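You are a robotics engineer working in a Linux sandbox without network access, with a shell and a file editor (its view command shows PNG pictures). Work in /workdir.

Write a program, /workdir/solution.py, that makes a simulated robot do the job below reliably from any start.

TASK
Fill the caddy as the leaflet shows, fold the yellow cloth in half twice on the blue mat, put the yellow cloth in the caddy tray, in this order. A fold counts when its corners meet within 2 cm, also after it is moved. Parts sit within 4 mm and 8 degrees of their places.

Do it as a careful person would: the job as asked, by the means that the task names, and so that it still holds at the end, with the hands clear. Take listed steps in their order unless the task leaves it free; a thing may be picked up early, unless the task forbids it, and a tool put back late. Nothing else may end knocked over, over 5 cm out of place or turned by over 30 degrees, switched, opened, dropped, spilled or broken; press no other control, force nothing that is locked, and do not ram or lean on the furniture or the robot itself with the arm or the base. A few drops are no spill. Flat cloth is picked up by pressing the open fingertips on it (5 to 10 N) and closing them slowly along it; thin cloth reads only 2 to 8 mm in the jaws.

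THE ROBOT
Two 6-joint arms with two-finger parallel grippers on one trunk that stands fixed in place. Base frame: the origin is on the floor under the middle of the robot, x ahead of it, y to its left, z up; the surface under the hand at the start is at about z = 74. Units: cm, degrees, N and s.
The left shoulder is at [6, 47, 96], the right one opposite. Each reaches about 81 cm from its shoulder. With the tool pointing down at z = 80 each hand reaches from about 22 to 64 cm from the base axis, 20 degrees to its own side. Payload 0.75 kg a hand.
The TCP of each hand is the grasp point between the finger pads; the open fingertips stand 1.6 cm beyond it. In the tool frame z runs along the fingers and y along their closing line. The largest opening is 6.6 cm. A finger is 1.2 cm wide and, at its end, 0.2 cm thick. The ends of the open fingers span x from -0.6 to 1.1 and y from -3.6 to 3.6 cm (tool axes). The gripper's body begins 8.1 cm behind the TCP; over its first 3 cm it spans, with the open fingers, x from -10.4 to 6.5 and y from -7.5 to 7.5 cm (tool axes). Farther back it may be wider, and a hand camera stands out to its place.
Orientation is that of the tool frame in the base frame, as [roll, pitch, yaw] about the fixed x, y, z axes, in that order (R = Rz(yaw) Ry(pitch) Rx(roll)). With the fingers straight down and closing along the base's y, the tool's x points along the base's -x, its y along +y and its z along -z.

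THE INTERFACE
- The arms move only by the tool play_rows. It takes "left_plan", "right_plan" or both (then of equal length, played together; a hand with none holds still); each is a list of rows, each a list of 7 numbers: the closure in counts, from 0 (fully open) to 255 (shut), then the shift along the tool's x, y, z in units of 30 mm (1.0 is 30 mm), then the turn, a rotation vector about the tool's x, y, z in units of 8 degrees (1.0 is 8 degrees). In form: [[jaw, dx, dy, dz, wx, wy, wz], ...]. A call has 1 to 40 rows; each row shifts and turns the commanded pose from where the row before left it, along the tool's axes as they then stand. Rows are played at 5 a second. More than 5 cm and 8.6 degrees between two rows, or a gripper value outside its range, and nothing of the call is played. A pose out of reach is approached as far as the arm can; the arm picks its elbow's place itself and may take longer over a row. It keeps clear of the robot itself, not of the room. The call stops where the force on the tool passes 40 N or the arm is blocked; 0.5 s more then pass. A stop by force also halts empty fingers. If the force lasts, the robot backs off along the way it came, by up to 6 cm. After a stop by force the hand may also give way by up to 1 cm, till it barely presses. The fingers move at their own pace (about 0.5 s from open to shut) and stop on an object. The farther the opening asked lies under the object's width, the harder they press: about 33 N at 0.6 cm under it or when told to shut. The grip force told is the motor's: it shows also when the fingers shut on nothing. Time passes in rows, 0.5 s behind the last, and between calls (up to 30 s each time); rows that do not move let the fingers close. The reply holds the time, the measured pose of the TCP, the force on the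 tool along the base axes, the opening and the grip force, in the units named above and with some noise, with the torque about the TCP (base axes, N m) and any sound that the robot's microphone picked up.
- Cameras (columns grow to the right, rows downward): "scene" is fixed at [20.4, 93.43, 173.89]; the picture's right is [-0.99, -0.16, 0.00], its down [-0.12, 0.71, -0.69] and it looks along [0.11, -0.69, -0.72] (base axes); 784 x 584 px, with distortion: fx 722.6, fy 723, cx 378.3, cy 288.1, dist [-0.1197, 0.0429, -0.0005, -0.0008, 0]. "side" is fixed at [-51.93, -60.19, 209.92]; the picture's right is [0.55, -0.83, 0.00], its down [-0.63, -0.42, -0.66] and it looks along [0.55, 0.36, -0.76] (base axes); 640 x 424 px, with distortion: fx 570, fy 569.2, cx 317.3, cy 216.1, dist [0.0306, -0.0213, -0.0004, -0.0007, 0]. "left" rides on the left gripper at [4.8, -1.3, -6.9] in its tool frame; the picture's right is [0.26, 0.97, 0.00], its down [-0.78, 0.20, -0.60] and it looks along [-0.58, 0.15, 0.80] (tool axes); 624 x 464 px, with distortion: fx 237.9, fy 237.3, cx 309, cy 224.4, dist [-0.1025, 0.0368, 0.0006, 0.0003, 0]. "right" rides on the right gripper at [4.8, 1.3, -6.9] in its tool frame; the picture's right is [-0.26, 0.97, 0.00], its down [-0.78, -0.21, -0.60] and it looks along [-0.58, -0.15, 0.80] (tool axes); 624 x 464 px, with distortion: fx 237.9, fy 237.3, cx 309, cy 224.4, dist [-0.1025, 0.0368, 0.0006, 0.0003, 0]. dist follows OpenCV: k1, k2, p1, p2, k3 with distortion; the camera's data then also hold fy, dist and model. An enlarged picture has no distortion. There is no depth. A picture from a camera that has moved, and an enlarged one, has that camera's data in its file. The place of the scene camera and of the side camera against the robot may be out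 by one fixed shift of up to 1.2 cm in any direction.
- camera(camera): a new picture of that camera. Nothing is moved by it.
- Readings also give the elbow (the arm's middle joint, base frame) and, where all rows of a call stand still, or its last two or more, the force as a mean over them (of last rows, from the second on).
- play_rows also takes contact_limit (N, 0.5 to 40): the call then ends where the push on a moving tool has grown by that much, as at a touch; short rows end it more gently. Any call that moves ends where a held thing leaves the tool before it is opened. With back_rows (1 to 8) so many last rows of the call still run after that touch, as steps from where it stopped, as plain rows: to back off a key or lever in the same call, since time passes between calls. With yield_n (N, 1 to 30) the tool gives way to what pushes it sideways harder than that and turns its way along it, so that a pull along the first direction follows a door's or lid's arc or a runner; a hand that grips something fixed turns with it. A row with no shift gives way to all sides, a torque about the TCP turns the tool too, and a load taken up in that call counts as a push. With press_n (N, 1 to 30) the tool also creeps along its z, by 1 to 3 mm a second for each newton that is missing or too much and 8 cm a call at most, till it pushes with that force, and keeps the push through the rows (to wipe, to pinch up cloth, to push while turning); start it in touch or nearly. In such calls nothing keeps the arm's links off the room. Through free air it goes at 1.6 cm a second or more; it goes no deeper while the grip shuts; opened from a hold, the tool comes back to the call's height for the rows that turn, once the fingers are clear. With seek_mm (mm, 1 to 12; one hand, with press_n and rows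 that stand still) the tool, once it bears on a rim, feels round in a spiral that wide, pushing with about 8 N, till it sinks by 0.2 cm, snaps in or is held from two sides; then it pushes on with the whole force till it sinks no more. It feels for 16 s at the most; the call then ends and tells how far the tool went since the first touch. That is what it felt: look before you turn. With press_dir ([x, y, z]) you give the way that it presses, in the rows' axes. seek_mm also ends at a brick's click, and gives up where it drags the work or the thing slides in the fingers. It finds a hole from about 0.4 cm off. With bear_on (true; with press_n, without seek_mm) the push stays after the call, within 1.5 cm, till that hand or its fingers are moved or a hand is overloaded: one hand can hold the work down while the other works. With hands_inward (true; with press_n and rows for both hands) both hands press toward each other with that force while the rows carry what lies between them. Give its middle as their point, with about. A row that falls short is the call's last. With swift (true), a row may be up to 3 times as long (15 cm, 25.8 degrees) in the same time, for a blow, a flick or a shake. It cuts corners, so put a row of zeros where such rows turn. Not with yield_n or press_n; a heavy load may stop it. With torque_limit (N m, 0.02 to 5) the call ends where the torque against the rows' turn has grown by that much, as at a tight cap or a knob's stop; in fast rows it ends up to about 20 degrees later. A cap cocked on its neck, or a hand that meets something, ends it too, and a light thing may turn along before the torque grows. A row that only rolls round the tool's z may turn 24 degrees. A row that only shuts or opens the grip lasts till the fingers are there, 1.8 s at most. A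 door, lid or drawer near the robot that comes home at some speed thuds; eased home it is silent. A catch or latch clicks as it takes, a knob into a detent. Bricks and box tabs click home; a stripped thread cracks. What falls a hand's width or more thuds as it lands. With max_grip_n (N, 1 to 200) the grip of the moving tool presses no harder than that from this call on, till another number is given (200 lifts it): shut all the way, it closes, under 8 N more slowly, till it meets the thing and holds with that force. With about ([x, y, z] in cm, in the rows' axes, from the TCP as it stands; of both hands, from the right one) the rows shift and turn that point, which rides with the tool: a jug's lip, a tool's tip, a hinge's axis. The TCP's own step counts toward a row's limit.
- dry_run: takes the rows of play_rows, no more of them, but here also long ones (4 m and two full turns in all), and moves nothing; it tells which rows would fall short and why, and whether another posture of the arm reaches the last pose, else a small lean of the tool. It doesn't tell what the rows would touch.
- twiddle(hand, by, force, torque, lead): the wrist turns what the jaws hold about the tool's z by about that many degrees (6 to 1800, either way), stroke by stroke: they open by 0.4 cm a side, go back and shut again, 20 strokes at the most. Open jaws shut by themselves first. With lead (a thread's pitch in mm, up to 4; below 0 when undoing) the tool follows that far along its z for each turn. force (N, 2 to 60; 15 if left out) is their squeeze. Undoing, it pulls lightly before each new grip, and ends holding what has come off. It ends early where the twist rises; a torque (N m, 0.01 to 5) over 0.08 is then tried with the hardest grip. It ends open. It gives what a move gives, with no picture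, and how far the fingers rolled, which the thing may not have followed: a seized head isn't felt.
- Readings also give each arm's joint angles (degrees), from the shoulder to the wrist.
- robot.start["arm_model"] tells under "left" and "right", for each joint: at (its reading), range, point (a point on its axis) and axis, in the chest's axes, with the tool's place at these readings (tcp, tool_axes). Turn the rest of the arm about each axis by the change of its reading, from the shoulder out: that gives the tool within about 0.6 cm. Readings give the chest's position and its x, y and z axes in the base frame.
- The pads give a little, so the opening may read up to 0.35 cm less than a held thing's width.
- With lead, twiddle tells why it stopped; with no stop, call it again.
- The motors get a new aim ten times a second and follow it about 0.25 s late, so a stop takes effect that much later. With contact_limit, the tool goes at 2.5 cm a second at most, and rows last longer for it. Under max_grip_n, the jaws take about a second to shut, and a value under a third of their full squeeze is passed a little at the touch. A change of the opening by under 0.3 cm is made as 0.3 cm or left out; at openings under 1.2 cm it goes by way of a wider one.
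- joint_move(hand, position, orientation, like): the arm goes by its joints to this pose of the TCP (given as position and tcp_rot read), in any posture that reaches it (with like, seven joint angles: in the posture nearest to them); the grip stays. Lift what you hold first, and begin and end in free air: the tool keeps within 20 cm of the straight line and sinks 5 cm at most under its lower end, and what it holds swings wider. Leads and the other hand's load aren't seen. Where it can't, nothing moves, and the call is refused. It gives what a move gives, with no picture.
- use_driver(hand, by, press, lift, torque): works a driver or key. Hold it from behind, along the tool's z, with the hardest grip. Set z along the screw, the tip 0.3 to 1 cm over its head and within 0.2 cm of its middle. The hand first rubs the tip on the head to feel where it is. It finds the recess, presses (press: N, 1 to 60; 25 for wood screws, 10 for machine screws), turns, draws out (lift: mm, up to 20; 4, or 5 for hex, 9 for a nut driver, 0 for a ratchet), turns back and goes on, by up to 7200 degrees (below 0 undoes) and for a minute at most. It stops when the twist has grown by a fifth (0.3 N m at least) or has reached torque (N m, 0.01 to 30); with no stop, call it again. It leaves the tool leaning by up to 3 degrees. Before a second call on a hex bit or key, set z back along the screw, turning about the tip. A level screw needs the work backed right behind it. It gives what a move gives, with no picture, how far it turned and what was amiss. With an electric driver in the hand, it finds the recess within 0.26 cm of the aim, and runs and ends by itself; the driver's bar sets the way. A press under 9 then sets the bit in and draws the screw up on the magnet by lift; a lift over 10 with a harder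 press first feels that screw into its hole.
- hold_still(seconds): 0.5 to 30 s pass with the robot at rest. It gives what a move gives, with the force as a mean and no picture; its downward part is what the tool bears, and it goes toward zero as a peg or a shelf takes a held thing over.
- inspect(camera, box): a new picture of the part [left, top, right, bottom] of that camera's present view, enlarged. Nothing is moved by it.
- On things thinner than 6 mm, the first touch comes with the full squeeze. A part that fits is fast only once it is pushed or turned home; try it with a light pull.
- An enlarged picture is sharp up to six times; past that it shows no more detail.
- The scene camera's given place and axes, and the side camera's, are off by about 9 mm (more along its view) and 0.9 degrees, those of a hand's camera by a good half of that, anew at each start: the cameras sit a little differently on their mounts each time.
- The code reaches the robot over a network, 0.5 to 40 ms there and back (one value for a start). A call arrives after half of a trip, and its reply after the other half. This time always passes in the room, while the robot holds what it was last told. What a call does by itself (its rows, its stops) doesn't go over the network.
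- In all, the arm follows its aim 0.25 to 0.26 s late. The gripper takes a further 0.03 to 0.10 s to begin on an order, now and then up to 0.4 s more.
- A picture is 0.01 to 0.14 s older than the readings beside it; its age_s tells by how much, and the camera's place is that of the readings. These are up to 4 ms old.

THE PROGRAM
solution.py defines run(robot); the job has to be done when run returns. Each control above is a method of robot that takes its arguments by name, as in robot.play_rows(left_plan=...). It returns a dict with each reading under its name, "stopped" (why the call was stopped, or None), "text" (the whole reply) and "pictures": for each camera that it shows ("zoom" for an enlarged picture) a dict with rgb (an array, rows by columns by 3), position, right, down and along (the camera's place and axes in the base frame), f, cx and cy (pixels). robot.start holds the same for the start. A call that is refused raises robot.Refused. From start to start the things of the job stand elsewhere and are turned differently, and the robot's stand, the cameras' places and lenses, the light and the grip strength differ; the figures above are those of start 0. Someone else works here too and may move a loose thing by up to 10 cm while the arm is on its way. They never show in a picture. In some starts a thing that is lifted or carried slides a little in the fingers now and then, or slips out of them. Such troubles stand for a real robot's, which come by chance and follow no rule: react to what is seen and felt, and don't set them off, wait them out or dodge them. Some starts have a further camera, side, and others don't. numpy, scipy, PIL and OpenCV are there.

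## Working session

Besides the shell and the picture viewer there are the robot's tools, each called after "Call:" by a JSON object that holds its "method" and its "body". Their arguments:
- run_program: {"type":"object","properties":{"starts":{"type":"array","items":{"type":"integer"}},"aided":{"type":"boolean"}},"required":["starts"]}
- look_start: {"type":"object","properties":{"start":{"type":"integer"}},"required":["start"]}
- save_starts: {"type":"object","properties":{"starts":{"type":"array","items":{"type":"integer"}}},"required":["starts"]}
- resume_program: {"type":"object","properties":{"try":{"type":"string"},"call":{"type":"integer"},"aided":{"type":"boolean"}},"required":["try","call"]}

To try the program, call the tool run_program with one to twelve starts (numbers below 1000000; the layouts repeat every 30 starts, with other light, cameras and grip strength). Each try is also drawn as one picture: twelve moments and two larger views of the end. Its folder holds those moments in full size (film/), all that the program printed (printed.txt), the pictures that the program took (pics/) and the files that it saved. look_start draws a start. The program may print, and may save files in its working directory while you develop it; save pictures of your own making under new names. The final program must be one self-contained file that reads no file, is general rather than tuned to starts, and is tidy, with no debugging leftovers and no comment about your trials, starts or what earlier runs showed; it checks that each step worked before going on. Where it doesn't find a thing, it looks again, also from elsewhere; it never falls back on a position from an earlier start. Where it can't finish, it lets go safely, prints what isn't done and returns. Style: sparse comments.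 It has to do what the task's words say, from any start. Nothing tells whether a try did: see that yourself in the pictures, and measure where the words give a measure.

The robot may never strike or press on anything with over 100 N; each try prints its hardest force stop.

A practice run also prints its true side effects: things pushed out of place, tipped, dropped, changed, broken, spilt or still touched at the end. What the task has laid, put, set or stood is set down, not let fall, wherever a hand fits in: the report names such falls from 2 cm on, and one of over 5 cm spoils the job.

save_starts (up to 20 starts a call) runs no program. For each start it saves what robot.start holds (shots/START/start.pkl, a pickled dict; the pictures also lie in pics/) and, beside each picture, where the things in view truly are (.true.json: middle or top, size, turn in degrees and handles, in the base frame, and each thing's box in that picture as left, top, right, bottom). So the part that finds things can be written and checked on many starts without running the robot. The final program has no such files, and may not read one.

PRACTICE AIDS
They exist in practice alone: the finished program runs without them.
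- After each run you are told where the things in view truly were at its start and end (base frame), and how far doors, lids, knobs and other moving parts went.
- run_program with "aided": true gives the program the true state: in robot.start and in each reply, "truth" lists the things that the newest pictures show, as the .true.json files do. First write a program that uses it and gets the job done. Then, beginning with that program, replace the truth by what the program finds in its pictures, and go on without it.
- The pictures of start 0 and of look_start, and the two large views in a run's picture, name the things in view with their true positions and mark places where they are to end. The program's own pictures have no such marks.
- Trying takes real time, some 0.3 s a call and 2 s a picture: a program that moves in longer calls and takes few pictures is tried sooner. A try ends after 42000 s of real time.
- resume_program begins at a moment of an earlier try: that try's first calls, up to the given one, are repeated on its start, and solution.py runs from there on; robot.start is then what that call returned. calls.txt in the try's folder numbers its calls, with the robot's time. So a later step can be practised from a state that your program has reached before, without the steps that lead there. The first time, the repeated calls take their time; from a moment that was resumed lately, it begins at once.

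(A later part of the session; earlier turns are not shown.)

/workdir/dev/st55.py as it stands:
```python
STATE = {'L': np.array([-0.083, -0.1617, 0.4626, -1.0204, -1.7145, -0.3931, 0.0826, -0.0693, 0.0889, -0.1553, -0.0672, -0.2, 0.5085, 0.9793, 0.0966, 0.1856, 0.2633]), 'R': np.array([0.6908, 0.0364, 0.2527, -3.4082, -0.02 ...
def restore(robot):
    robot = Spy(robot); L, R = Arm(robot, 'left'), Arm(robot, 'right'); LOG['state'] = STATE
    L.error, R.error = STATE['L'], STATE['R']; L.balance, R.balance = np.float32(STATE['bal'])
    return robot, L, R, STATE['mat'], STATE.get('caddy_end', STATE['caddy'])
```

```bash
cd /workdir && cat src/p6_cloth.py && cat src/p1_core.py
```

```text
# ---------------------------------------------------------------- seeing and holding cloth

CLOTH = 29.5
CREASE = CLOTH / 2
CORNERS = CLOTH * np.array([(0, 0), (1, 0), (1, 1), (0, 1)])
TIP = 1.6

Corner = namedtuple("Corner", "point inward blunt")
# Its corners go round from the near right by the far right; tips are the rim's nearest points to them.
Outline = namedtuple("Outline", "corners tips sides yaw")


class Patch:
    """The cloth as it lies on the table, seen from above."""

    CELL = 0.15

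    def __init__(self, views, near, level=MAT_TOP + 0.3, grounds=("blue", "wood")):
        spots = grid(near, 45, self.CELL)
        yellow, ground = np.zeros((2,) + spots.shape[:2], bool)
        for view in views:
            pixels = view.project(at_height(spots, level))
            yellow |= sample(view.mask("yellow"), pixels) > 0.5
            ground |= sample(sum(map(view.mask, grounds)) > 0, pixels) > 0.5
        ground = cv2.morphologyEx(np.uint8(ground), cv2.MORPH_OPEN, disc(2)) > 0
        mask = ndimage.binary_fill_holes(largest(cv2.morphologyEx(np.uint8(yellow & ~ground), cv2.MORPH_CLOSE, disc(2))))
        self.points, self.area = spots[mask], mask.sum() * self.CELL ** 2
        if self.area < 15:
            raise Trouble("the cloth is not in view")
        columns, rows = cv2.findContours(np.uint8(mask), cv2.RETR_EXTERNAL, cv2.CHAIN_APPROX_NONE)[0][0][:, 0].T
        self.middle, self.rim = self.points.mean(0), spots[rows, columns]
        self.bare = cv2.dilate(np.uint8(ground), disc(5))[rows, columns] > 0
        self.tree = KDTree(self.points)

    def inward(self, point, radius=4):
        return unit(self.points[self.tree.query_ball_point(point, radius)].mean(0) - point)

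    def corner(self, way, near=None, span=np.inf):
        """Where the rim's sides meet. Blunt tells how unlike a square corner it is: 1 is 12 degrees or 0.6 cm amiss."""
        point = self.farthest(way, near, span)
        rim = np.roll(self.rim, -norm(self.rim - point).argmin(), 0) - point
        sides = [side[np.abs(np.maximum.accumulate(norm(side)) - 3.7) < 2] for side in (rim, rim[::-1])]
        if min(map(len, sides)) < 5:
            return Corner(point, -unit(way), np.inf)
        ways = np.array([unit((norm(side) - norm(side).mean()) @ side) for side in sides])
        normals = left_of(ways)
        vertex = np.linalg.lstsq(normals, [side.mean(0) @ n for side, n in zip(sides, normals)], rcond=None)[0]
        blunt = max(abs(np.degrees(np.arcsin(ways[0] @ ways[1]))) / 12, (norm(rim - vertex).min() - 0.2) / 0.6)
        if blunt > 1.5:
            return Corner(point, self.inward(point), blunt)
        return Corner(point + vertex, unit(ways.sum(0)), blunt)

    def farthest(self, way, near=None, span=np.inf):
        rim = self.rim if near is None else self.rim[self.bare & (norm(self.rim - near) < span)]
        if not len(rim):
            raise Trouble("the cloth's corner is not where it was")
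        return rim[rim @ unit(way) > (rim @ unit(way)).max() - 0.1].mean(0)

    def outline(self, yaw):
        """The four straight sides that fit the rim."""
        yaw += wrap(cv2.minAreaRect(np.float32(self.rim))[2] - yaw, 90)
        ends, lines = [self.farthest(heading(yaw + turn)) for turn in (-135, -45, 45, 135, -135)], []
        for start, end in zip(ends, ends[1:]):
            along, aside = local(np.r_[(start + end) / 2, bearing(end - start)], self.rim).T
            side = self.rim[(np.abs(along) < 0.4 * norm(end - start)) & (aside < 4)]
            line = cv2.fitLine(np.float32([start, *side, end]), cv2.DIST_HUBER, 0.3, 0.01, 0.01)[:, 0]
            lines.append(np.cross([*line[2:], 1], [*line[:2], 0]) * np.sign(line[:2] @ (end - start)))
        corners = np.cross(np.roll(lines, 1, 0), lines)
        corners = corners[:, :2] / np.maximum(corners[:, 2:], 0.01)
        return Outline(corners, self.nearest(corners), norm(np.roll(corners, -1, 0) - corners), yaw)

    def square(self, outline):
        """The place of the near right corner if the cloth lay open, with its near edge where it is."""
        def misfit(place):
            x, y = local(place, self.rim[::2]).T
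            off = np.max([-x, x - CLOTH, -y, y - CLOTH], 0)
            return np.maximum(off, 3 * off)

        right, left = outline.corners[[0, 3]]
        yaw = bearing(left - right) - 90
        starts = [np.r_[corner, yaw] for corner in (right, left - CLOTH * unit(left - right))]
        places = [robust_fit(misfit, start, start, (2, 2, 5), 0.2)[0] for start in starts]
        return min(places, key=lambda place: np.minimum(np.abs(misfit(place)), 1).sum())

    def nearest(self, points):
        return self.rim[KDTree(self.rim).query(points)[1]]


def largest(mask):
    labels, _ = ndimage.label(mask)
    return labels == 1 + np.bincount(labels.ravel(), minlength=2)[1:].argmax()


def lowest_corner(views, grip):
    """A point a little above the lowest one of the cloth that hangs from the grip."""
    heights = np.arange(max(grip[2] - 1.45 * CLOTH, RIM + 2), grip[2] - 0.3 * CLOTH, 0.3)
    spots = np.array([at_height(grid(grip, 13, 0.3), z) for z in heights])
    votes, fingers = np.zeros(spots.shape[:3]), np.all([view.mask("dark") for view in views], 0)
    for view in views:
        near = cv2.dilate(cv2.erode(np.uint8(view.mask("yellow")), disc(1)), disc(16))
        yellow = cv2.dilate(cv2.erode(near & view.mask("straw"), disc(1)), disc(3))
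        votes += sample(np.maximum(yellow, 0.6 * fingers), view.project(spots))
    hull = spots[largest(votes > 2.5)]
    if len(hull) < 300:
        raise Trouble("the hanging cloth's lowest corner was not seen")
    tip = np.median(hull[hull[:, 2] < hull[0, 2] + 0.1], 0)
    return tip + 2.0 * unit(hull[norm(hull - tip) < 3.5].mean(0) - tip)


def fingertips(arm):
    return (arm.tool @ [0, 0, TIP, 1])[:3]


def check_hold(*arms):
    for arm in arms:
        if arm.gap < 0.035:
            raise Trouble(f"the {arm.name} hand does not hold the cloth")


def hand_cloud(arm, tool):
    matrix, wrist = pose_frame(tool), backed(tool, arm.HAND)[:3]
    way = at_height(-arm.outward(wrist), 0.5)
    forearm = wrist + block((0, 12), (-3, 3), (-3, 3)) @ [way, at_height(left_of(way), 0), (0, 0, 1)]
    return np.concatenate([hand_points(arm.OPEN) @ matrix[:3, :3].T + matrix[:3, 3], forearm])


def dangling(arm, point, spin, lean=(0, 0)):
    """The pose with the fingertips at this point in the air, leaning farther out only where it must."""
    out = arm.outward(point)
    most = min(48 + 3 * (point[2] - TABLE), 90) - lean @ out
    for short in range(30):
        for tilt in sorted(np.arange(-40, max(most, 1), 3), key=abs):
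            tool = backed(pose(point[:2] - short * out, point[2], spin, lean + tilt * out), TIP)
            if arm.stretch(tool) < 60 and arm.reaches(tool, 57.5 + norm(tool[3:5]) / 18):
                return tool
    raise Trouble(f"the {arm.name} hand cannot hold the cloth there")


def reachable(arm, tool):
    return dangling(arm, backed(tool, -TIP)[:3], tool[5], tool[3:5])


def tilted(point, spin, tilt):
    """The pose with both fingertips at this point."""
    return backed(pose(point, point[2], spin, tilt * heading(spin)), TIP)


def level(point, way, back=0):
    """The pose with level fingers that point this way, at the point or so far short of it."""
    return backed(pose(point, point[2], way, 90 * heading(way)), back)


def flat_hold(point, way, pitch, splay, opening=0, camera=-1):
    """A hand's pose on the end of a strip that runs this way, with that end turned up by the pitch.

    The lower fingertip is at the point. The camera is on the hand's right (-1) or left (1).
    """
    dive = np.interp(pitch, (25, 90, 180), (P['dive'], 0, -P['rear']))
    axes = rot([0, 0, way]) @ rot([0, pitch, 0]) @ rot([0, 0, splay]) @ rot([0, dive, 0])
    middle = point + opening / 2 * axes[:, 2] * np.sign(axes[2, 2])
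    return backed(frame_pose(frame(middle, axes[:, [1, 2, 0]] * [camera, camera, 1])), TIP)


def sweep(stops, step=3.0, wait=1):
    """Move one or both hands through their stops, keeping time with each other."""
    legs = {arm: arm.route(poses) for arm, poses in stops.items()}
    counts = row_count(np.diff(list(legs.values()), axis=1), step).max(0)
    paths = {arm: sum(map(arm.leg, poses, poses[1:], counts), []) for arm, poses in legs.items()}
    holders = [arm for arm in paths if arm.opening == 0 and arm.gap > 0.08]
    for _ in range(4):
        stopped = follow(paths, wait=wait)
        if not stopped and all(norm(arm.pose[:3] - path[-1][:3]) < 5 for arm, path in paths.items()):
            return
        check_hold(*holders)
        if "left the tool" not in (stopped or ""):
            mark('short', None, why=stopped, off=[arm.pose - path[-1] for arm, path in paths.items()])  # dev
            break
        done = sum(norm(np.array(path)[:, :3] - arm.pose[:3]) for arm, path in paths.items()).argmin()
        paths = {arm: path[done:] for arm, path in paths.items()}
    raise Trouble("a move was stopped")


def press(plans, force):
    """Play rows with the fingertips of one or both hands pressed down."""
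    down = unit(-sum(arm.tool[2, :3] for arm in plans)).tolist()
    reply = next(iter(plans)).robot.play_rows(
        **{f"{arm.name}_plan": rows for arm, rows in plans.items()}, press_n=force, press_dir=down)
    for arm in plans:
        arm.note(reply)
    if reply["stopped"] and "left the tool" not in reply["stopped"]:
        raise Trouble("a hand was stopped on the cloth")


def stroke(arm, way, opening, count):
    """Rows that take the hand this way along the table while its jaws go to the opening."""
    step, rows = np.r_[at_height(way, 0) @ arm.tool[:3, :3] / 3 / count, 0, 0, 0], []
    for arm.opening in np.linspace(arm.opening, opening, count + 1)[1:]:
        rows.append(arm.row(step))
    return rows + [arm.row()]


def gliding(arm, way, turn):
    """Rows that take the fingertips this way along the table while they turn."""
    tips = fingertips(arm)
    frames = [frame(tips + share * at_height(way, 0), rot([0, 0, share * turn])) @ frame(-tips, np.eye(3)) @ arm.tool
              for share in np.linspace(0, 1, int(max(norm(way), abs(turn) / 4)) + 3)]
    return [*map(arm.row, steps_between(np.array(frames))), arm.row()]


def rocking(arm, angle):
    return [arm.row((0, 0, 0, angle / 8, 0, 0)), arm.row()]


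def slope(arm):
    """By how many degrees the fingertips are out of level."""
    return np.degrees(-arm.tool[2, 1] / arm.tool[2, 2])


def touch(tools, opening, force):
    for arm in tools:
        arm.opening = opening
    sweep({arm: [shifted(tool, z=1.5)] for arm, tool in tools.items()})
    for arm, tool in tools.items():
        arm.settle(shifted(tool, z=0.6), 0.2, 3, height=0.4)
    press({arm: [arm.row()] * 5 for arm in tools}, force)


def pinch(tools, openings, force=8):
    """Pinch up cloth, from ever wider openings until it holds. A narrow one takes only the top layer."""
    for opening in openings:
        touch(tools, opening, force)
        mark('pressed', next(iter(tools)), aim=np.array([backed(t, -TIP)[:2] for t in tools.values()]))  # dev
        press({arm: rocking(arm, slope(arm)) + stroke(arm, (0, 0), 0, 6) for arm in tools}, force)
        follow({arm: [shifted(arm.pose, z=z) for z in (0, 0.7, 1.4, 2.2)] for arm in tools}, wait=1)
        mark('pinched', next(iter(tools)), opening=opening, gap=[10 * arm.gap for arm in tools])  # dev
        if all(arm.gap > 0.11 for arm in tools):
            return
    for arm in tools:
        arm.jaws(opening)
    raise Trouble("a hand does not get hold of the cloth")


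def clamp(arm):
    """Bring the upper finger down on the lower one."""
    step, rows = (0, -np.sign(arm.tool[2, 1]) * arm.opening / 48, 0, 0, 0, 0), []
    for arm.opening in np.linspace(arm.opening, 0, 9)[1:]:
        rows.append(arm.row(step))
    arm.play(rows + [arm.row()] * 2)
    if arm.gap > 1:
        arm.opening = arm.gap
        arm.jaws(0, rows=6)


def unclamp(*arms):
    """Draw the lower fingers out from under the cloth."""
    for arm in arms:
        arm.opening = 1.5
    sweep({arm: [arm.pose] * 2 for arm in arms})
    sweep({arm: [shifted(arm.pose, -2.5 * unit(arm.pose[3:5]), z) for z in (1, 9)] for arm in arms}, 1.5)


def release(*arms, way=(0, 0)):
    for arm in arms:
        arm.opening = 2.5
    sweep({arm: [arm.pose] * 2 for arm in arms})
    follow({arm: [reachable(arm, shifted(arm.pose, np.multiply(way, min(z / 4, 1)), z)) for z in (2, 4, 7, 11)]
            for arm in arms})
"""Fill the caddy, fold the yellow cloth twice on the mat and lay it in the caddy's tray.

Lengths are in cm and angles in degrees. A tool pose is [x, y, z, lean_x, lean_y, spin]:
the fingers point down, are spun about the vertical and then lean toward (lean_x, lean_y).
"""
from collections import namedtuple
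from contextlib import suppress
from itertools import product

import cv2
import numpy as np
from scipy import ndimage
from scipy.spatial import KDTree
from scipy.spatial.transform import Rotation

TABLE = 74.0
MAT_TOP = TABLE + 0.15
MAT_SIZE = np.array([40.0, 37.0])
MAT_COLOUR = np.float32([74, 104, 135])
CADDY_SIZE = np.array([24.0, 26.8])
WALL_TOP = TABLE + 2.2
RIM = TABLE + 3.0
FLOOR = TABLE + 0.4
TRAY_SIZE = np.array([23.0, 19.8])
WELL_ROW, TRAY_ROW = 10.4, -3.0
STAND_FRONT, STAND_TOP = 17.5, 83.0

# In the leaflet's order. Each is a round body with a cap; well is its place along the caddy's row.
Item = namedtuple("Item", "name colour label width shoulder cap cap_width height well")
ITEMS = (
    Item("air duster", "red", "red", 4.4, 9.6, "red", 1.4, 11.8, -8.6),
    Item("putty pot", "green", "green", 3.8, 5.6, "green", 3.8, 5.6, -3.2),
    Item("screen spray", "teal", "teal", 3.2, 7.8, "white", 1.7, 10.6, 1.6),
    Item("swab tube", "white", "dark", 2.7, 8.1, "white", 2.7, 8.1, 5.9),
    Item("keyboard brush", "orange", "orange", 2.2, 5.4, "dark", 1.8, 7.7, 9.7),
)


class Trouble(Exception):
    """A step did not work."""


# ---------------------------------------------------------------- geometry

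def first(pair):
    return pair[0]


def norm(v):
    return np.linalg.norm(v, axis=-1)


def unit(v):
    return np.asarray(v) / np.maximum(norm(v), 1e-9)[..., None]


def heading(angle):
    return np.stack([np.cos(np.radians(angle)), np.sin(np.radians(angle))], -1)


def bearing(v):
    return np.degrees(np.arctan2(v[..., 1], v[..., 0]))


def left_of(v):
    return np.stack([-v[..., 1], v[..., 0]], -1)


def wrap(angle, period=360):
    return (angle + period / 2) % period - period / 2


def at_height(xy, z):
    xy = np.asarray(xy, float)[..., :2]
    return np.concatenate([xy, np.broadcast_to(np.asarray(z)[..., None], xy[..., :1].shape)], -1)


def placed(place, points):
    """Points of a thing that stands at place = [x, y, yaw], in the base frame."""
    points = np.array(points, float)
    ex = heading(place[2])
    points[..., :2] = place[:2] + points[..., :1] * ex + points[..., 1:2] * left_of(ex)
    return points


def rot(vector):
    return Rotation.from_rotvec(np.radians(vector)).as_matrix()


def frame(position, axes):
    out = np.zeros(np.shape(axes)[:-2] + (4, 4))
    out[..., :3, :3], out[..., :3, 3], out[..., 3, 3] = axes, position, 1
    return out


def pose(xy, z, spin, lean=(0, 0)):
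    return np.array([xy[0], xy[1], z, lean[0], lean[1], spin], float)


def shifted(tool, xy=(0, 0), z=0):
    return tool + [xy[0], xy[1], z, 0, 0, 0]


def raised(tool, z):
    return shifted(tool, z=max(z - tool[2], 0))


def pose_frame(tool):
    return frame(tool[:3], rot([tool[4], -tool[3], 0]) @ rot([0, 0, tool[5]]) @ np.diag([-1, 1, -1]))


def frame_pose(matrix):
    along = matrix[:3, 2]
    lean = unit(along[:2]) * np.degrees(np.arctan2(norm(along[:2]), -along[2]))
    spin = bearing(-rot([-lean[1], lean[0], 0]) @ matrix[:3, 0])
    return np.r_[matrix[:3, 3], lean, spin]


def robust_fit(misfit, start, mean, spread, noise, rounds=6):
    """Gauss-Newton with a Gaussian prior and Cauchy weights. Gives the fit and its covariance."""
    x = np.array(start, float)
    prior = 1 / np.asarray(spread, float) ** 2
    for _ in range(rounds):
        r = misfit(x)
        slope = np.stack([(misfit(x + 1e-3 * e) - r) / 1e-3 for e in np.eye(len(x))], 1)
        step = np.zeros(len(x))
        for _ in range(4):
            left = r + slope @ step
            scale = 2 * max(noise, np.median(np.abs(left)))
            weight = 1 / (1 + (left / scale) ** 2) / noise ** 2
            normal = slope.T @ (weight[:, None] * slope) + np.diag(prior)
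            step = -np.linalg.solve(normal, slope.T @ (weight * r) + prior * (x - mean))
        x += step
        if np.abs(slope @ step).max() < 0.1 * noise:
            break
    return x, np.linalg.inv(normal)


# ---------------------------------------------------------------- arms

class Arm:
    """One arm. Its poses are true ones: the readings corrected by the fitted errors."""

    UPPER, CRANK, FORE, HAND = 30.585, 11.227, 30.0, 19.98
    OPEN = 6.6
    FRICTION = np.array([0.15, 1.0, 0.4, 0.2, 0.25, 0.15])
    LIMITS = np.array([[-172, -100, 4, -172, -102, -172], [172, 69.8, 175, 172, 124, 172]])
    # joint zeros, shift and tilt of the base, shift and turn of the camera
    ERROR_SPREAD = np.array([1, 1, 1, 3, 3, 3, .5, .5, .15, .3, .3, .6, .6, .6, .4, .4, .4])

    def __init__(self, robot, name):
        self.robot, self.name = robot, name
        self.side = 1 if name == "left" else -1
        self.shoulder = np.array([6.0, 47.0 * self.side, 96.0])
        self.error = np.zeros(len(self.ERROR_SPREAD))
        self.balance = np.ones(3, np.float32)
        self.lead = np.zeros(6)
        self.note(robot.start)
        self.opening = self.OPEN if self.grip < 5 else 0.0

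    def note(self, reply):
        def read(key):
            return np.array(reply[f"{self.name}_{key}"], float)
        self.joints = np.delete(read("joint angles"), 2)
        self.joints[[0, 3, 5]] *= -self.side
        self.reading = frame(read("position"),
                             Rotation.from_euler("xyz", read("tcp_rot"), degrees=True).as_matrix())
        self.gap, self.grip, self.force = read("finger_gap"), read("grasp_force"), read("force")

    def chain(self, joints):
        waist, upper, elbow, twist, pitch, roll = np.moveaxis(np.radians(joints), -1, 0)
        bent, fore = upper + np.radians(self.CRANK), upper + elbow
        out = self.UPPER * np.sin(bent) + self.FORE * np.sin(fore)
        up = self.UPPER * np.cos(bent) + self.FORE * np.cos(fore)
        axes = (Rotation.from_euler("ZY", np.stack([waist, fore], -1))
                * Rotation.from_euler("ZYZ", np.stack([twist, pitch, roll], -1))).as_matrix()
        wrist = self.shoulder + np.stack([out * np.cos(waist), out * np.sin(waist), up], -1)
        return frame(wrist + self.HAND * axes[..., 2], axes)

    def base(self, error):
        tilt = rot([error[9], error[10], 0])
        return frame(self.shoulder + error[6:9] - tilt @ self.shoulder, tilt)

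    def corrected(self, joints, reading, error):
        return (self.base(error) @ self.chain(joints + error[:6])
                @ np.linalg.inv(self.chain(joints)) @ reading)

    def camera(self, joints, reading, error):
        return self.corrected(joints, reading, error) @ frame(error[11:14], rot(error[14:]))

    @property
    def tool(self):
        return self.corrected(self.joints, self.reading, self.error)

    @property
    def pose(self):
        return self.unwound(frame_pose(self.tool))

    def outward(self, point):
        return unit(np.asarray(point)[..., :2] - self.shoulder[:2])

    def unwound(self, tool):
        ahead = bearing(self.outward(tool))
        return np.r_[tool[:5], ahead + wrap(tool[5] - ahead)]

    def route(self, stops):
        """The present pose and the stops, with each wide spin going the way round that the wrist allows."""
        poses = np.array([self.pose, *map(self.unwound, stops)])
        poses[:, 5] = np.unwrap(poses[:, 5], discont=320, period=360)
        return poses

    def stretch(self, tool):
        """How far the wrist is from the shoulder in this pose."""
        target = np.linalg.inv(self.base(self.error)) @ pose_frame(tool)
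        return norm(target[:3, 3] - self.HAND * target[:3, 2] - self.shoulder)

    def joints_for(self, tool):
        target = np.linalg.inv(self.base(self.error)) @ pose_frame(tool)
        wrist = target[:3, 3] - self.HAND * target[:3, 2] - self.shoulder
        a, b, c = self.UPPER, self.FORE, min(norm(wrist), self.UPPER + self.FORE - 0.02)
        waist = bearing(wrist)
        upper = np.degrees(np.arctan2(norm(wrist[:2]), wrist[2])
                           - np.arccos((a * a + c * c - b * b) / (2 * a * c))) - self.CRANK
        elbow = np.degrees(np.arccos((c * c - a * a - b * b) / (2 * a * b))) + self.CRANK
        hand = rot([0, -upper - elbow, 0]) @ rot([0, 0, -waist]) @ target[:3, :3]
        twist = bearing(hand[:, 2])
        hand = rot([0, 0, -twist]) @ hand
        pitch, roll = np.degrees(np.arctan2([hand[0, 2], hand[1, 0]], [hand[2, 2], hand[1, 1]]))
        return np.array([waist, upper, elbow, twist, pitch, roll]) - self.error[:6]

    def reaches(self, tool, stretch=59.0):
        joints = self.joints_for(tool)
        return (22 < self.stretch(tool) < stretch and joints[1] < 68.5 and 12 < joints[4] < 120
                and abs(joints[3]) < 140 and abs(joints[5]) < 165)

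    def turning(self, start, end, count):
        """Poses on which each joint turns evenly, so that the wrist never passes through straight."""
        joints = np.linspace(self.joints_for(start), self.joints_for(end), count + 1)[1:] + self.error[:6]
        return [raised(frame_pose(matrix), min(start[2], end[2])) for matrix in self.base(self.error) @ self.chain(joints)]

    def leg(self, start, end, count):
        line = list(np.linspace(start, end, count + 1)[1:])
        return line if min(self.joints_for(tool)[4] for tool in line) > 10 else self.turning(start, end, count)

    def aims(self, path):
        """Joint aims for a path, each running ahead by what the joint's friction holds back."""
        joints = np.unwrap([self.joints_for(tool) for tool in [self.pose, *path]], period=360, axis=0)
        aims = [joints[0] + self.lead]
        for before, after in zip(joints, joints[1:]):
            self.lead = np.clip(self.lead + 3 * (after - before), -self.FRICTION, self.FRICTION)
            aims.append(after + self.lead)
        return np.clip(aims, *self.LIMITS)

    def row(self, step=(0, 0, 0, 0, 0, 0)):
        return [float(np.clip(255 * (1 - self.opening / self.OPEN), 0, 255)), *map(float, step)]

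    def play(self, rows, **options):
        reply = self.robot.play_rows(**{f"{self.name}_plan": rows}, **options)
        self.note(reply)
        return reply

    def move(self, *stops, step=4.0, **options):
        poses, path = self.route(stops), []
        for start, end in zip(poses, poses[1:]):
            path += self.leg(start, end, row_count(end - start, step))
        return follow({self: path}, **options)

    def swing(self, tool, wait=1):
        count = int(np.abs(self.joints_for(tool) - self.joints_for(self.pose)).max() / 8) + 1
        return follow({self: self.turning(self.pose, tool, count)}, wait=wait)

    def untangle(self):
        """Go back to the first posture if the wrist has flipped over."""
        if self.joints[4] < 0 or abs(self.joints[3]) > 150:
            self.play([self.row([*self.tool[2, :3], 0, 0, 0])] * 4)
            home = [list(self.robot.start[f"{self.name}_{key}"]) for key in ("position", "tcp_rot", "joint angles")]
            self.note(self.robot.joint_move(hand=self.name, position=home[0], orientation=home[1], like=home[2]))

    def settle(self, tool, within=0.12, tries=8, point=(0, 0, 0), height=None):
        """Correct until the given point of the tool is where this pose would have it."""
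        for _ in range(tries):
            off = ((self.tool - pose_frame(tool)) @ [*point, 1])[:3]
            if norm(off[:2]) < within and abs(off[2]) < (height or 2 * within):
                return True
            self.move(tool, wait=1)
        return False

    def press(self, rows, force, **options):
        down = [float(part) for part in -self.tool[2, :3]]
        return self.play(rows, press_n=force, press_dir=down, **options)

    def jaws(self, opening, rows=1, wait=2, **options):
        plan = []
        for self.opening in np.linspace(self.opening, opening, rows + 1)[1:]:
            plan.append(self.row())
        return self.play(plan + [self.row()] * wait, **options)


def row_count(ways, step):
    return np.maximum(norm(ways[..., :3]) / step, norm(ways[..., 3:]) / 7).astype(int) + 1


def steps_between(frames):
    local = np.linalg.inv(frames[:-1]) @ frames[1:]
    turns = Rotation.from_matrix(local[:, :3, :3]).as_rotvec(degrees=True)
    return np.c_[local[:, :3, 3] / 3, turns / 8]


def follow(paths, wait=0, **options):
    """Move one or both arms along paths of equal length. Gives why it stopped, or None."""
    aims = {arm: arm.aims(path) for arm, path in paths.items()}
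    steps = np.array([steps_between(arm.chain(aim)) for arm, aim in aims.items()])
    turns = np.abs(np.diff(list(aims.values()), axis=1)).max(-1)
    parts = np.max([norm(steps[..., :3]) / 1.6, norm(steps[..., 3:]), turns / 25], (0, 1)).astype(int) + 1
    plans = {}
    for arm, aim in aims.items():
        fine = [aim[:1]] + [np.linspace(a, b, n + 1)[1:] for a, b, n in zip(aim, aim[1:], parts)]
        rows = [arm.row(step) for step in steps_between(arm.chain(np.concatenate(fine)))]
        plans[f"{arm.name}_plan"] = rows + [arm.row()] * wait
    for row in range(0, parts.sum() + wait, 40):
        reply = arm.robot.play_rows(**{k: rows[row:row + 40] for k, rows in plans.items()}, **options)
        for arm in paths:
            arm.note(reply)
        if reply["stopped"]:
            return reply["stopped"]
    return None
```

```bash
cd /workdir && sed -n 279,345p src/p7_fold.py
```

```text
        self.carry(span - 1, (8, hang + 5))
        self.straighten(span, hang - 7)
        self.carry(span, (-4, hang + 5))
        mark('hung')  # dev
        self.carry(span, (-3, hang + 2), (4, hang - 2), (12, hang - 9), (hang - 5, 7), (hang, 2))
        release(self.left, self.right, way=3 * self.ahead)

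    def turn_over(self, outline):
        """Pinch up the near edge and spread the cloth anew. What was tucked under then lies on top."""
        spots = {}
        for arm, corner, tip in zip((self.right, self.left), outline.corners[[0, 3]], outline.tips[[0, 3]]):
            corner = tip + min(norm(corner - tip), 1.5) * unit(corner - tip)
            spots[arm] = placed(np.r_[corner, outline.yaw], [P['hem'], -P['side'] * arm.side])
        tools = self.pinch_pair({arm: (spot, [outline.yaw - 90 * arm.side]) for arm, spot in spots.items()})
        self.approach(tools)
        pinch(tools, (P['open'], 5))
        self.spread(CLOTH - P['hem'] - 1.8)

    def smooth(self, corner, tip, diagonal):
        """One fingertip holds the cloth while the other strokes it out, from its tip to the corner's place."""
        way, options = unit(unit(corner - tip) + diagonal), []
        spot = corner - max(2.2 * norm(corner - tip) + 1.4, P['iron']) * way
        for arm in (self.left, self.right):
            with suppress(Trouble):
                cost, tool = self.pinches(arm, spot + 3.3 * way, bearing(way) + np.array([90, -90]))[0]
                options.append((cost + 3 * (arm is self.right), arm, tool))
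        if options:
            _, arm, tool = min(options, key=first)
            side = np.sign(pose_frame(tool)[:2, 1] @ way)
            way = side * unit(pose_frame(tool)[:2, 1])
            tools = {arm: shifted(tool, -2.6 * way)}
            self.approach(tools)
            touch(tools, 1.3, 4)
            press({arm: rocking(arm, slope(arm) - 3 * side) + stroke(arm, 2.6 * way, arm.OPEN, 6)
                   + rocking(arm, 4.5 * side)}, 4)
            arm.move(shifted(arm.pose, z=4))

    def smooth_corners(self):
        """Stroke out the near corners for as long as that helps. Gives the cloth and how far each half is from flat."""
        before, near = np.array([5.5, 0, 0, 5.5]), self.at(11, 14)[:2]
        while True:
            patch = self.find_cloth(near)
            place = patch.square(patch.outline(self.yaw))
            corners = placed(place, CORNERS)
            tips = patch.nearest(corners)
            lacks = norm(corners - tips)
            off = np.abs(outside(np.r_[corners.mean(0), place[2]], CLOTH, patch.rim))
            front = np.append(off[local(place, patch.rim)[:, 0] < CREASE + 3], 0)
            mark('seen', None, lacks=lacks, off=[*np.percentile(front, (50, 98)), np.percentile(off, 98)], place=place, area=patch.area / 8.7)  # dev
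            worst = np.argmax(lacks * (lacks < before - 0.3))
            if not P['lack'] < lacks[worst] < before[worst] - 0.3 or np.median(front) > 0.5:
                return patch, max(*lacks[[0, 3]], np.percentile(front, 98)), max(*lacks, np.percentile(off, 98))
            before[worst], near = lacks[worst], placed(place, [12, 14])
            self.smooth(corners[worst], tips[worst], unit(corners[worst] - corners.mean(0)))

    def pass_crease(self, place, outline):
        """The left hand pinches the middle line's right end and passes it on. Gives the cloth's new place."""
        left, right = self.left, self.right
        way, across = place[2] + 90, heading(place[2] + 90)
        spot = placed(place, [CREASE, 5.5])
        options = ((shift, tilted(at_height(spot - (2.6 + shift) * across, MAT_TOP + 3.7), way, tilt))
                   for shift in range(12) for tilt in range(40, 61, 5))
        shift, grip = next(((s, t) for s, t in options if right.reaches(t, 59)), (None, None))
        tools = {left: self.reaching(left, spot, way - 180, 6)}
        if grip is None or tools[left] is None:
            raise Trouble("the hands do not reach the cloth")
        self.approach(tools)
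```

```bash
cd /workdir && cat dev/cy.py dev/y1.py dev/xf.py dev/v.sh dev/mk.sh; ls dev; cat dev/hook*.py | head -120
```

```text
import traceback
SHOTS = {'hung', 'hung1', 'hung2', 'combed', 'fail', 'short'}
LIMIT = 4200
CHOICES = dict(apex=[2], ridge=[-135], hem=[3.1], side=[2.5], open=[4], lack=[.9], flat=[1.0], deep=[2.2], even=[2.5], blunt=[4], square=[4], crease=[14.6], over=[2.5], splay=[60], splay2=[42], edge=[0.5], under=[2.5], grip=[2.4], dive=[40], rear=[28], short=[3.1], along=[-5.2], lead=[-45], wide=[6], lift=[6], mouth=[3.8], inside=[4.4], arch=[3.9], depth=[2.6], relax=[5.5], skew=[68], arc=[0.3], iron=[7.4], excess=[1.2], aside=[2.7])
def cycles(F):
    rng = np.random.default_rng(); LOG['state']['bench'] = F.bench; t0 = time.time(); quick = 0
    while time.time() - t0 < LIMIT and quick < 4:
        CYCLE[0] += 1; t1 = NOW[0]
        P.update({k: v[rng.integers(len(v))] for k, v in CHOICES.items()})
        try:
            F.fold_and_store()
        except Trouble as e: mark('fail', None, why=str(e))
        except Exception: mark('fail', None, why=traceback.format_exc()[-400:])
        try:
            if any(m['tag'] == 'stored' for m in LOG['marks'][-2:]): F.take_back()
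            F.put_down()
        except Exception as e: mark('fail', None, why='putdown ' + repr(e))
        for a in (F.left, F.right): a.untangle()
        quick = quick + 1 if NOW[0] - t1 < 40 else 0; dump()
def go(F, L, R): cycles(F)
import traceback
def run(robot):
    robot = Spy(robot); L, R = Arm(robot, 'left'), Arm(robot, 'right'); ROBOT[:] = robot, L, R
    rng = np.random.default_rng(); out = []
    try:
        s = survey_table(robot, L, R); table = Table(s)
        LOG['state'] = dict(L=L.error, R=R.error, mat=s.mat, caddy=s.caddy, bal=(L.balance, R.balance))
        try: Filling(table).fill()
        except Exception as e:
            print(traceback.format_exc()[-300:])
            for a in (L, R): a.jaws(6.6); a.move(raised(a.pose, 95))
        LOG['state']['caddy_end'] = table.caddy; note_('FILLED')
        cycles(Folding(table))
    except Exception: print(traceback.format_exc()[-600:])
    finally: dump(); print('t', NOW[0], round(time.time() - T0))
SHOTS |= {'strip','down','drawn','over'}
def go(F, L, R):
    P.update({k:v[0] for k,v in CHOICES.items()}); P.update(V)
    F.store(F.second_fold(F.take_end(F.overhang(CLOTH-5.9,[45,9]))))
#!/bin/sh
# dev/v.sh experiment.py "k=v, ..."
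cd /workdir; echo "V=dict($2)" > /tmp/v.py; dev/mk.sh ${3:-dev/st55.py} dev/rs.py dev/cy.py /tmp/v.py $1
#!/bin/sh
# dev/mk.sh experiment.py : solution.py = sources (without the final run) + hook + experiment
cd /workdir; cat $(ls src/p*.py | grep -v p9_) dev/hook.py "$@" > solution.py; python3 -m py_compile solution.py
bench.py
bk.py
c1.py
c1x.py
c2x.py
cc.py
ci.py
cl.py
cov.py
cr.py
cs.py
cs2.py
cu.py
cy.py
e1.py
e2.py
e3.py
ed.py
ex.py
f2.py
f2x.py
fa.py
fake.py
fe.py
fell.py
fl.py
fric.py
g2.py
gr.py
hook.py
ic.py
ie.py
it.py
jumps.py
kin.py
kin2.py
lc.py
lf.py
lf0.py
lib0.py
lint.py
meas1.py
mk.sh
mont.py
ms.py
off.py
p4_old.txt
p5_old.txt
p6_layfold.txt
p7_layfold.txt
p7_old.txt
pics.py
plans.py
rc.py
res.py
rs.py
s1.py
s2.py
s3.py
st.py
st37.py
st55.py
state.py
sx.py
t1.py
t10.py
t11.py
t12.py
t13.py
t14.py
t2.py
t3.py
t4.py
t5.py
t6.py
t7.py
t8.py
t9.py
te.py
tg.py
tp.py
tr.py
trk.py
truth.py
tt.py
tv.py
v.sh
vw.py
x1.py
x2.py
x3.py
x4.py
x5.py
x6.py
x7.py
xf.py
xs.py
y1.py
y2.py
zm.py
zs.py

import pickle, time
np.set_printoptions(precision=2, suppress=True, linewidth=200)
LOG = dict(views=[], ev=[]); T0 = time.time(); TRUTH = {}; LAST = {}; NCALL = [0]; NOW = [0]
def note_(*a):
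    with open('log.txt', 'a') as f: print('[%d %.0f %.0f]' % (NCALL[0], NOW[0], time.time() - T0), *a, file=f)
def dump(): pickle.dump(LOG, open('log.pkl', 'wb'))
class Spy:
    def __init__(s, robot):
        s.r = robot; s.start = robot.start; s.Refused = robot.Refused; s.take(robot.start)
        LOG['start'] = {k: v for k, v in robot.start.items() if k != 'pictures'}
    def take(s, r):
        LAST.update({a: b for a, b in r.items() if a.startswith(('left_', 'right_'))})
        NOW[0] = r.get('time', NOW[0]) or 0
        for t in r.get('truth') or []: TRUTH[t['name']] = dict(t, at=NCALL[0])
    def __getattr__(s, k):
        def f(**kw):
            r = getattr(s.r, k)(**kw); NCALL[0] += 1; s.take(r)
            if r.get('stopped'): note_('STOP', k, r['stopped'])
            if k == 'play_rows':
                x = [l for l in r['text'].split('\n') if not l.startswith(('left_', 'right_', 'time', 'chest'))]
                if any(w in ' '.join(x) for w in ('short', 'not ', 'reach', 'limit')): note_('TEXT', ' | '.join(x)[:400])
            for name, pic in (r.get('pictures') or {}).items():
                LOG['views'].append(dict(call=NCALL[0], cam=kw.get('camera'), pic={a: b for a, b in pic.items() if a != 'rgb'},
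                    reply=dict(LAST, truth=r.get('truth'))))
            return r
        return f
def shot(robot, tag, cam='scene'):
    robot.camera(camera=cam); t = TRUTH['yellow cloth']; LOG['views'][-1]['tag'] = tag
    note_('SHOT', tag, t['at'] == NCALL[0], t['own_corners'], t['lies_open'], t['top_z'], {k: v for k, v in t.items() if k not in ('name', 'centre', 'corners', 'top_z', 'own_corners', 'lies_open', 'box', 'at')})
ROBOT = []; LOG['marks'] = []; CYCLE = [0]; P = {}
def mark(tag, arm=None, **kw):
    if arm is not None: look(arm)
    t = TRUTH.get('yellow cloth') or {}
    if arm is not None and t and t['at'] != NCALL[0] or tag in SHOTS: ROBOT[0].camera(camera='scene'); t = TRUTH.get('yellow cloth') or {}
    LOG['views'][-1]['tag'] = '%d %s' % (CYCLE[0], tag)
    LOG['marks'].append(dict(kw, tag=tag, cycle=CYCLE[0], call=NCALL[0], t=NOW[0], view=len(LOG['views']) - 1, P=dict(P), arm=arm and arm.name,
        c=np.array(t.get('own_corners', np.zeros((4, 3)))), open=t.get('lies_open'), top=t.get('top_z'), fresh=t.get('at') == NCALL[0],
        **{a.name: dict(tool=a.tool, gap=float(a.gap), force=a.force) for a in ROBOT[1:]}))
    note_('MARK', tag, *['%.2f' % a.gap for a in ROBOT[1:]], kw)
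SHOTS = set()
def where(item):
    t = TRUTH.get(item.name) or {}
    return np.r_[t.get('centre', [0, 0, 0]), t.get('tilt', 0)]
ZOOMS = []
def zoom(point, radius, cam='scene', tag=''):
    p = ROBOT[0].start['pictures'].get(cam) if 'pictures' in ROBOT[0].start else None
    p = p or LOG.setdefault('cam' + cam, None) or ROBOT[0].camera(camera=cam)['pictures'][cam]; LOG['cam' + cam] = {k: v for k, v in p.items() if k != 'rgb'}
    d = np.subtract(point, p['position']); w = d @ p['along']; u, v, r = p['cx'] + p['f'] * (d @ p['right']) / w, p['cy'] + p['f'] * (d @ p['down']) / w, p['f'] * radius / w
    im = ROBOT[0].inspect(camera=cam, box=[int(u - r), int(v - r), int(u + r), int(v + r)])['pictures']['zoom']['rgb']
    ZOOMS.append(cv2.putText(cv2.resize(np.ascontiguousarray(im[..., ::-1]), (400, 400), interpolation=cv2.INTER_AREA), tag, (4, 16), 0, .5, (255, 255, 255)))
    z = ZOOMS + [0 * ZOOMS[0]] * (-len(ZOOMS) % 3); cv2.imwrite('zooms.png', np.vstack([np.hstack(z[i:i + 3]) for i in range(0, len(z), 3)]))
    mark('zoom', None, at=tag)
```

```bash
cd /workdir && cat dev/tg.py dev/ms.py dev/vw.py; ls -d */ ; ls runs | tail -5; python3 dev/tg.py 119 laid,over,down,square 2 full
```

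```text
import sys
exec(open('/workdir/dev/off.py').read())
# tg.py RUNGLOB tags cols [cycles] [full]: crops round the cloth for tagged views
import re
def crop(im,w):
    h=cv2.cvtColor(cv2.GaussianBlur(im,(0,0),1.5),cv2.COLOR_BGR2HSV)
    m=cv2.morphologyEx(cv2.inRange(h,(20,165,50),(30,255,255)),cv2.MORPH_OPEN,disc(2)); n,lab,st,_=cv2.connectedComponentsWithStats(cv2.dilate(m,disc(8)))
    x,y,bw,bh=st[1+st[1:,4].argmax(),:4] if n>1 and 'full' not in sys.argv else (0,0,im.shape[1],im.shape[0]); b=[x,y,x+bw,y+bh]; r=max(bw,bh,90)*(.5 if 'full' in sys.argv else .56); k=w/2/r
    return cv2.warpAffine(cv2.GaussianBlur(im,(0,0),max(.3,.4/k)),np.array([[k,0,w/2-k*(b[0]+b[2])/2],[0,k,w/2-k*(b[1]+b[3])/2]]),(w,w),flags=cv2.INTER_CUBIC)
cols=int(sys.argv[3]); w=min(1200//cols,400); ims=[]; tags=[]
for run in sorted(glob.glob('/workdir/runs/'+sys.argv[1]+('' if '_' in sys.argv[1] else '*'))):
    D=load(run.split('/')[-1])
    for m in D['marks']:
        if re.fullmatch(sys.argv[2].replace(',','|'),m['tag']) and (len(sys.argv)<5 or sys.argv[4] in ('all','full') or str(m['cycle']) in sys.argv[4].split(',') or '%s.%d'%(run.split('start')[-1],m['cycle']) in sys.argv[4].split(',')):
            ims.append(crop(marked(D,m["view"]),w)); tags.append('%s.%d %s'%(run.split('start')[-1],m['cycle'],m['tag']))
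mont(ims[:48],'/workdir/view/a.png',cols,1,tags); print(len(ims))
import sys,re
exec(open('/workdir/dev/off.py').read())
np.set_printoptions(precision=1)
def tips(m,a): return (m[a]['tool']@[0,0,1.6,1])[:3]
def fmt(v): return re.sub(r'\s+',' ',str(np.round(v,1).tolist() if not isinstance(v,(str,type(None))) else v)).replace(', ',',')
STD=('tag','cycle','call','t','view','P','arm','c','open','top','fresh','left','right')
if __name__=='__main__':
  for run in sorted(glob.glob('/workdir/runs/'+sys.argv[1]+('' if '_' in sys.argv[1] else '*'))):
    for m in pickle.load(open(run+'/log.pkl','rb'))['marks']:
        if re.fullmatch(sys.argv[2].replace(',','|'),m['tag']) and (len(sys.argv)<4 or str(m['cycle']) in sys.argv[3].split(',') or '%s.%d'%(run.split('start')[-1],m['cycle']) in sys.argv[3].split(',')):
            print('%s.%d'%(run.split('start')[-1],m['cycle']),m['tag'],'v%d'%m['view'],*[k+'='+fmt(v) for k,v in m.items() if k not in STD],'c',fmt(m['c']),'L',fmt(tips(m,'left')),'R',fmt(tips(m,'right')))
exec(open('/workdir/dev/off.py').read())
# vw.py RUN ids cols [mask colour]: views with true cloth corners
D=load(sys.argv[1]+('' if '_' in sys.argv[1] else '*')); ids=[int(i) for i in sys.argv[2].split(',')]; cols=int(sys.argv[3]); ims=[]
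for i in ids:
    im=cv2.imread(D['files'][i]); l=D['views'][i]
    if l['cam'] in D['arms']:
        v=D['view'](i)
        if len(sys.argv)>4: cv2.drawContours(im,cv2.findContours(np.uint8(v.mask(sys.argv[4])),cv2.RETR_LIST,cv2.CHAIN_APPROX_NONE)[0],-1,(255,0,255),1)
        if 'yellow cloth' in v.truth: dots(im,v.project(np.array(v.truth['yellow cloth']['own_corners'])),(0,0,255),3)
    w=1200//cols; ims.append(cv2.resize(im,(w,w*3//4),interpolation=cv2.INTER_AREA))
mont(ims,'/workdir/view/a.png',cols,1,[str(i) for i in ids])
__pycache__/
dev/
pics/
runs/
shots/
src/
start0/
view/
115_start55
116_start55
117_start55
118_start55
119_start55
5
```

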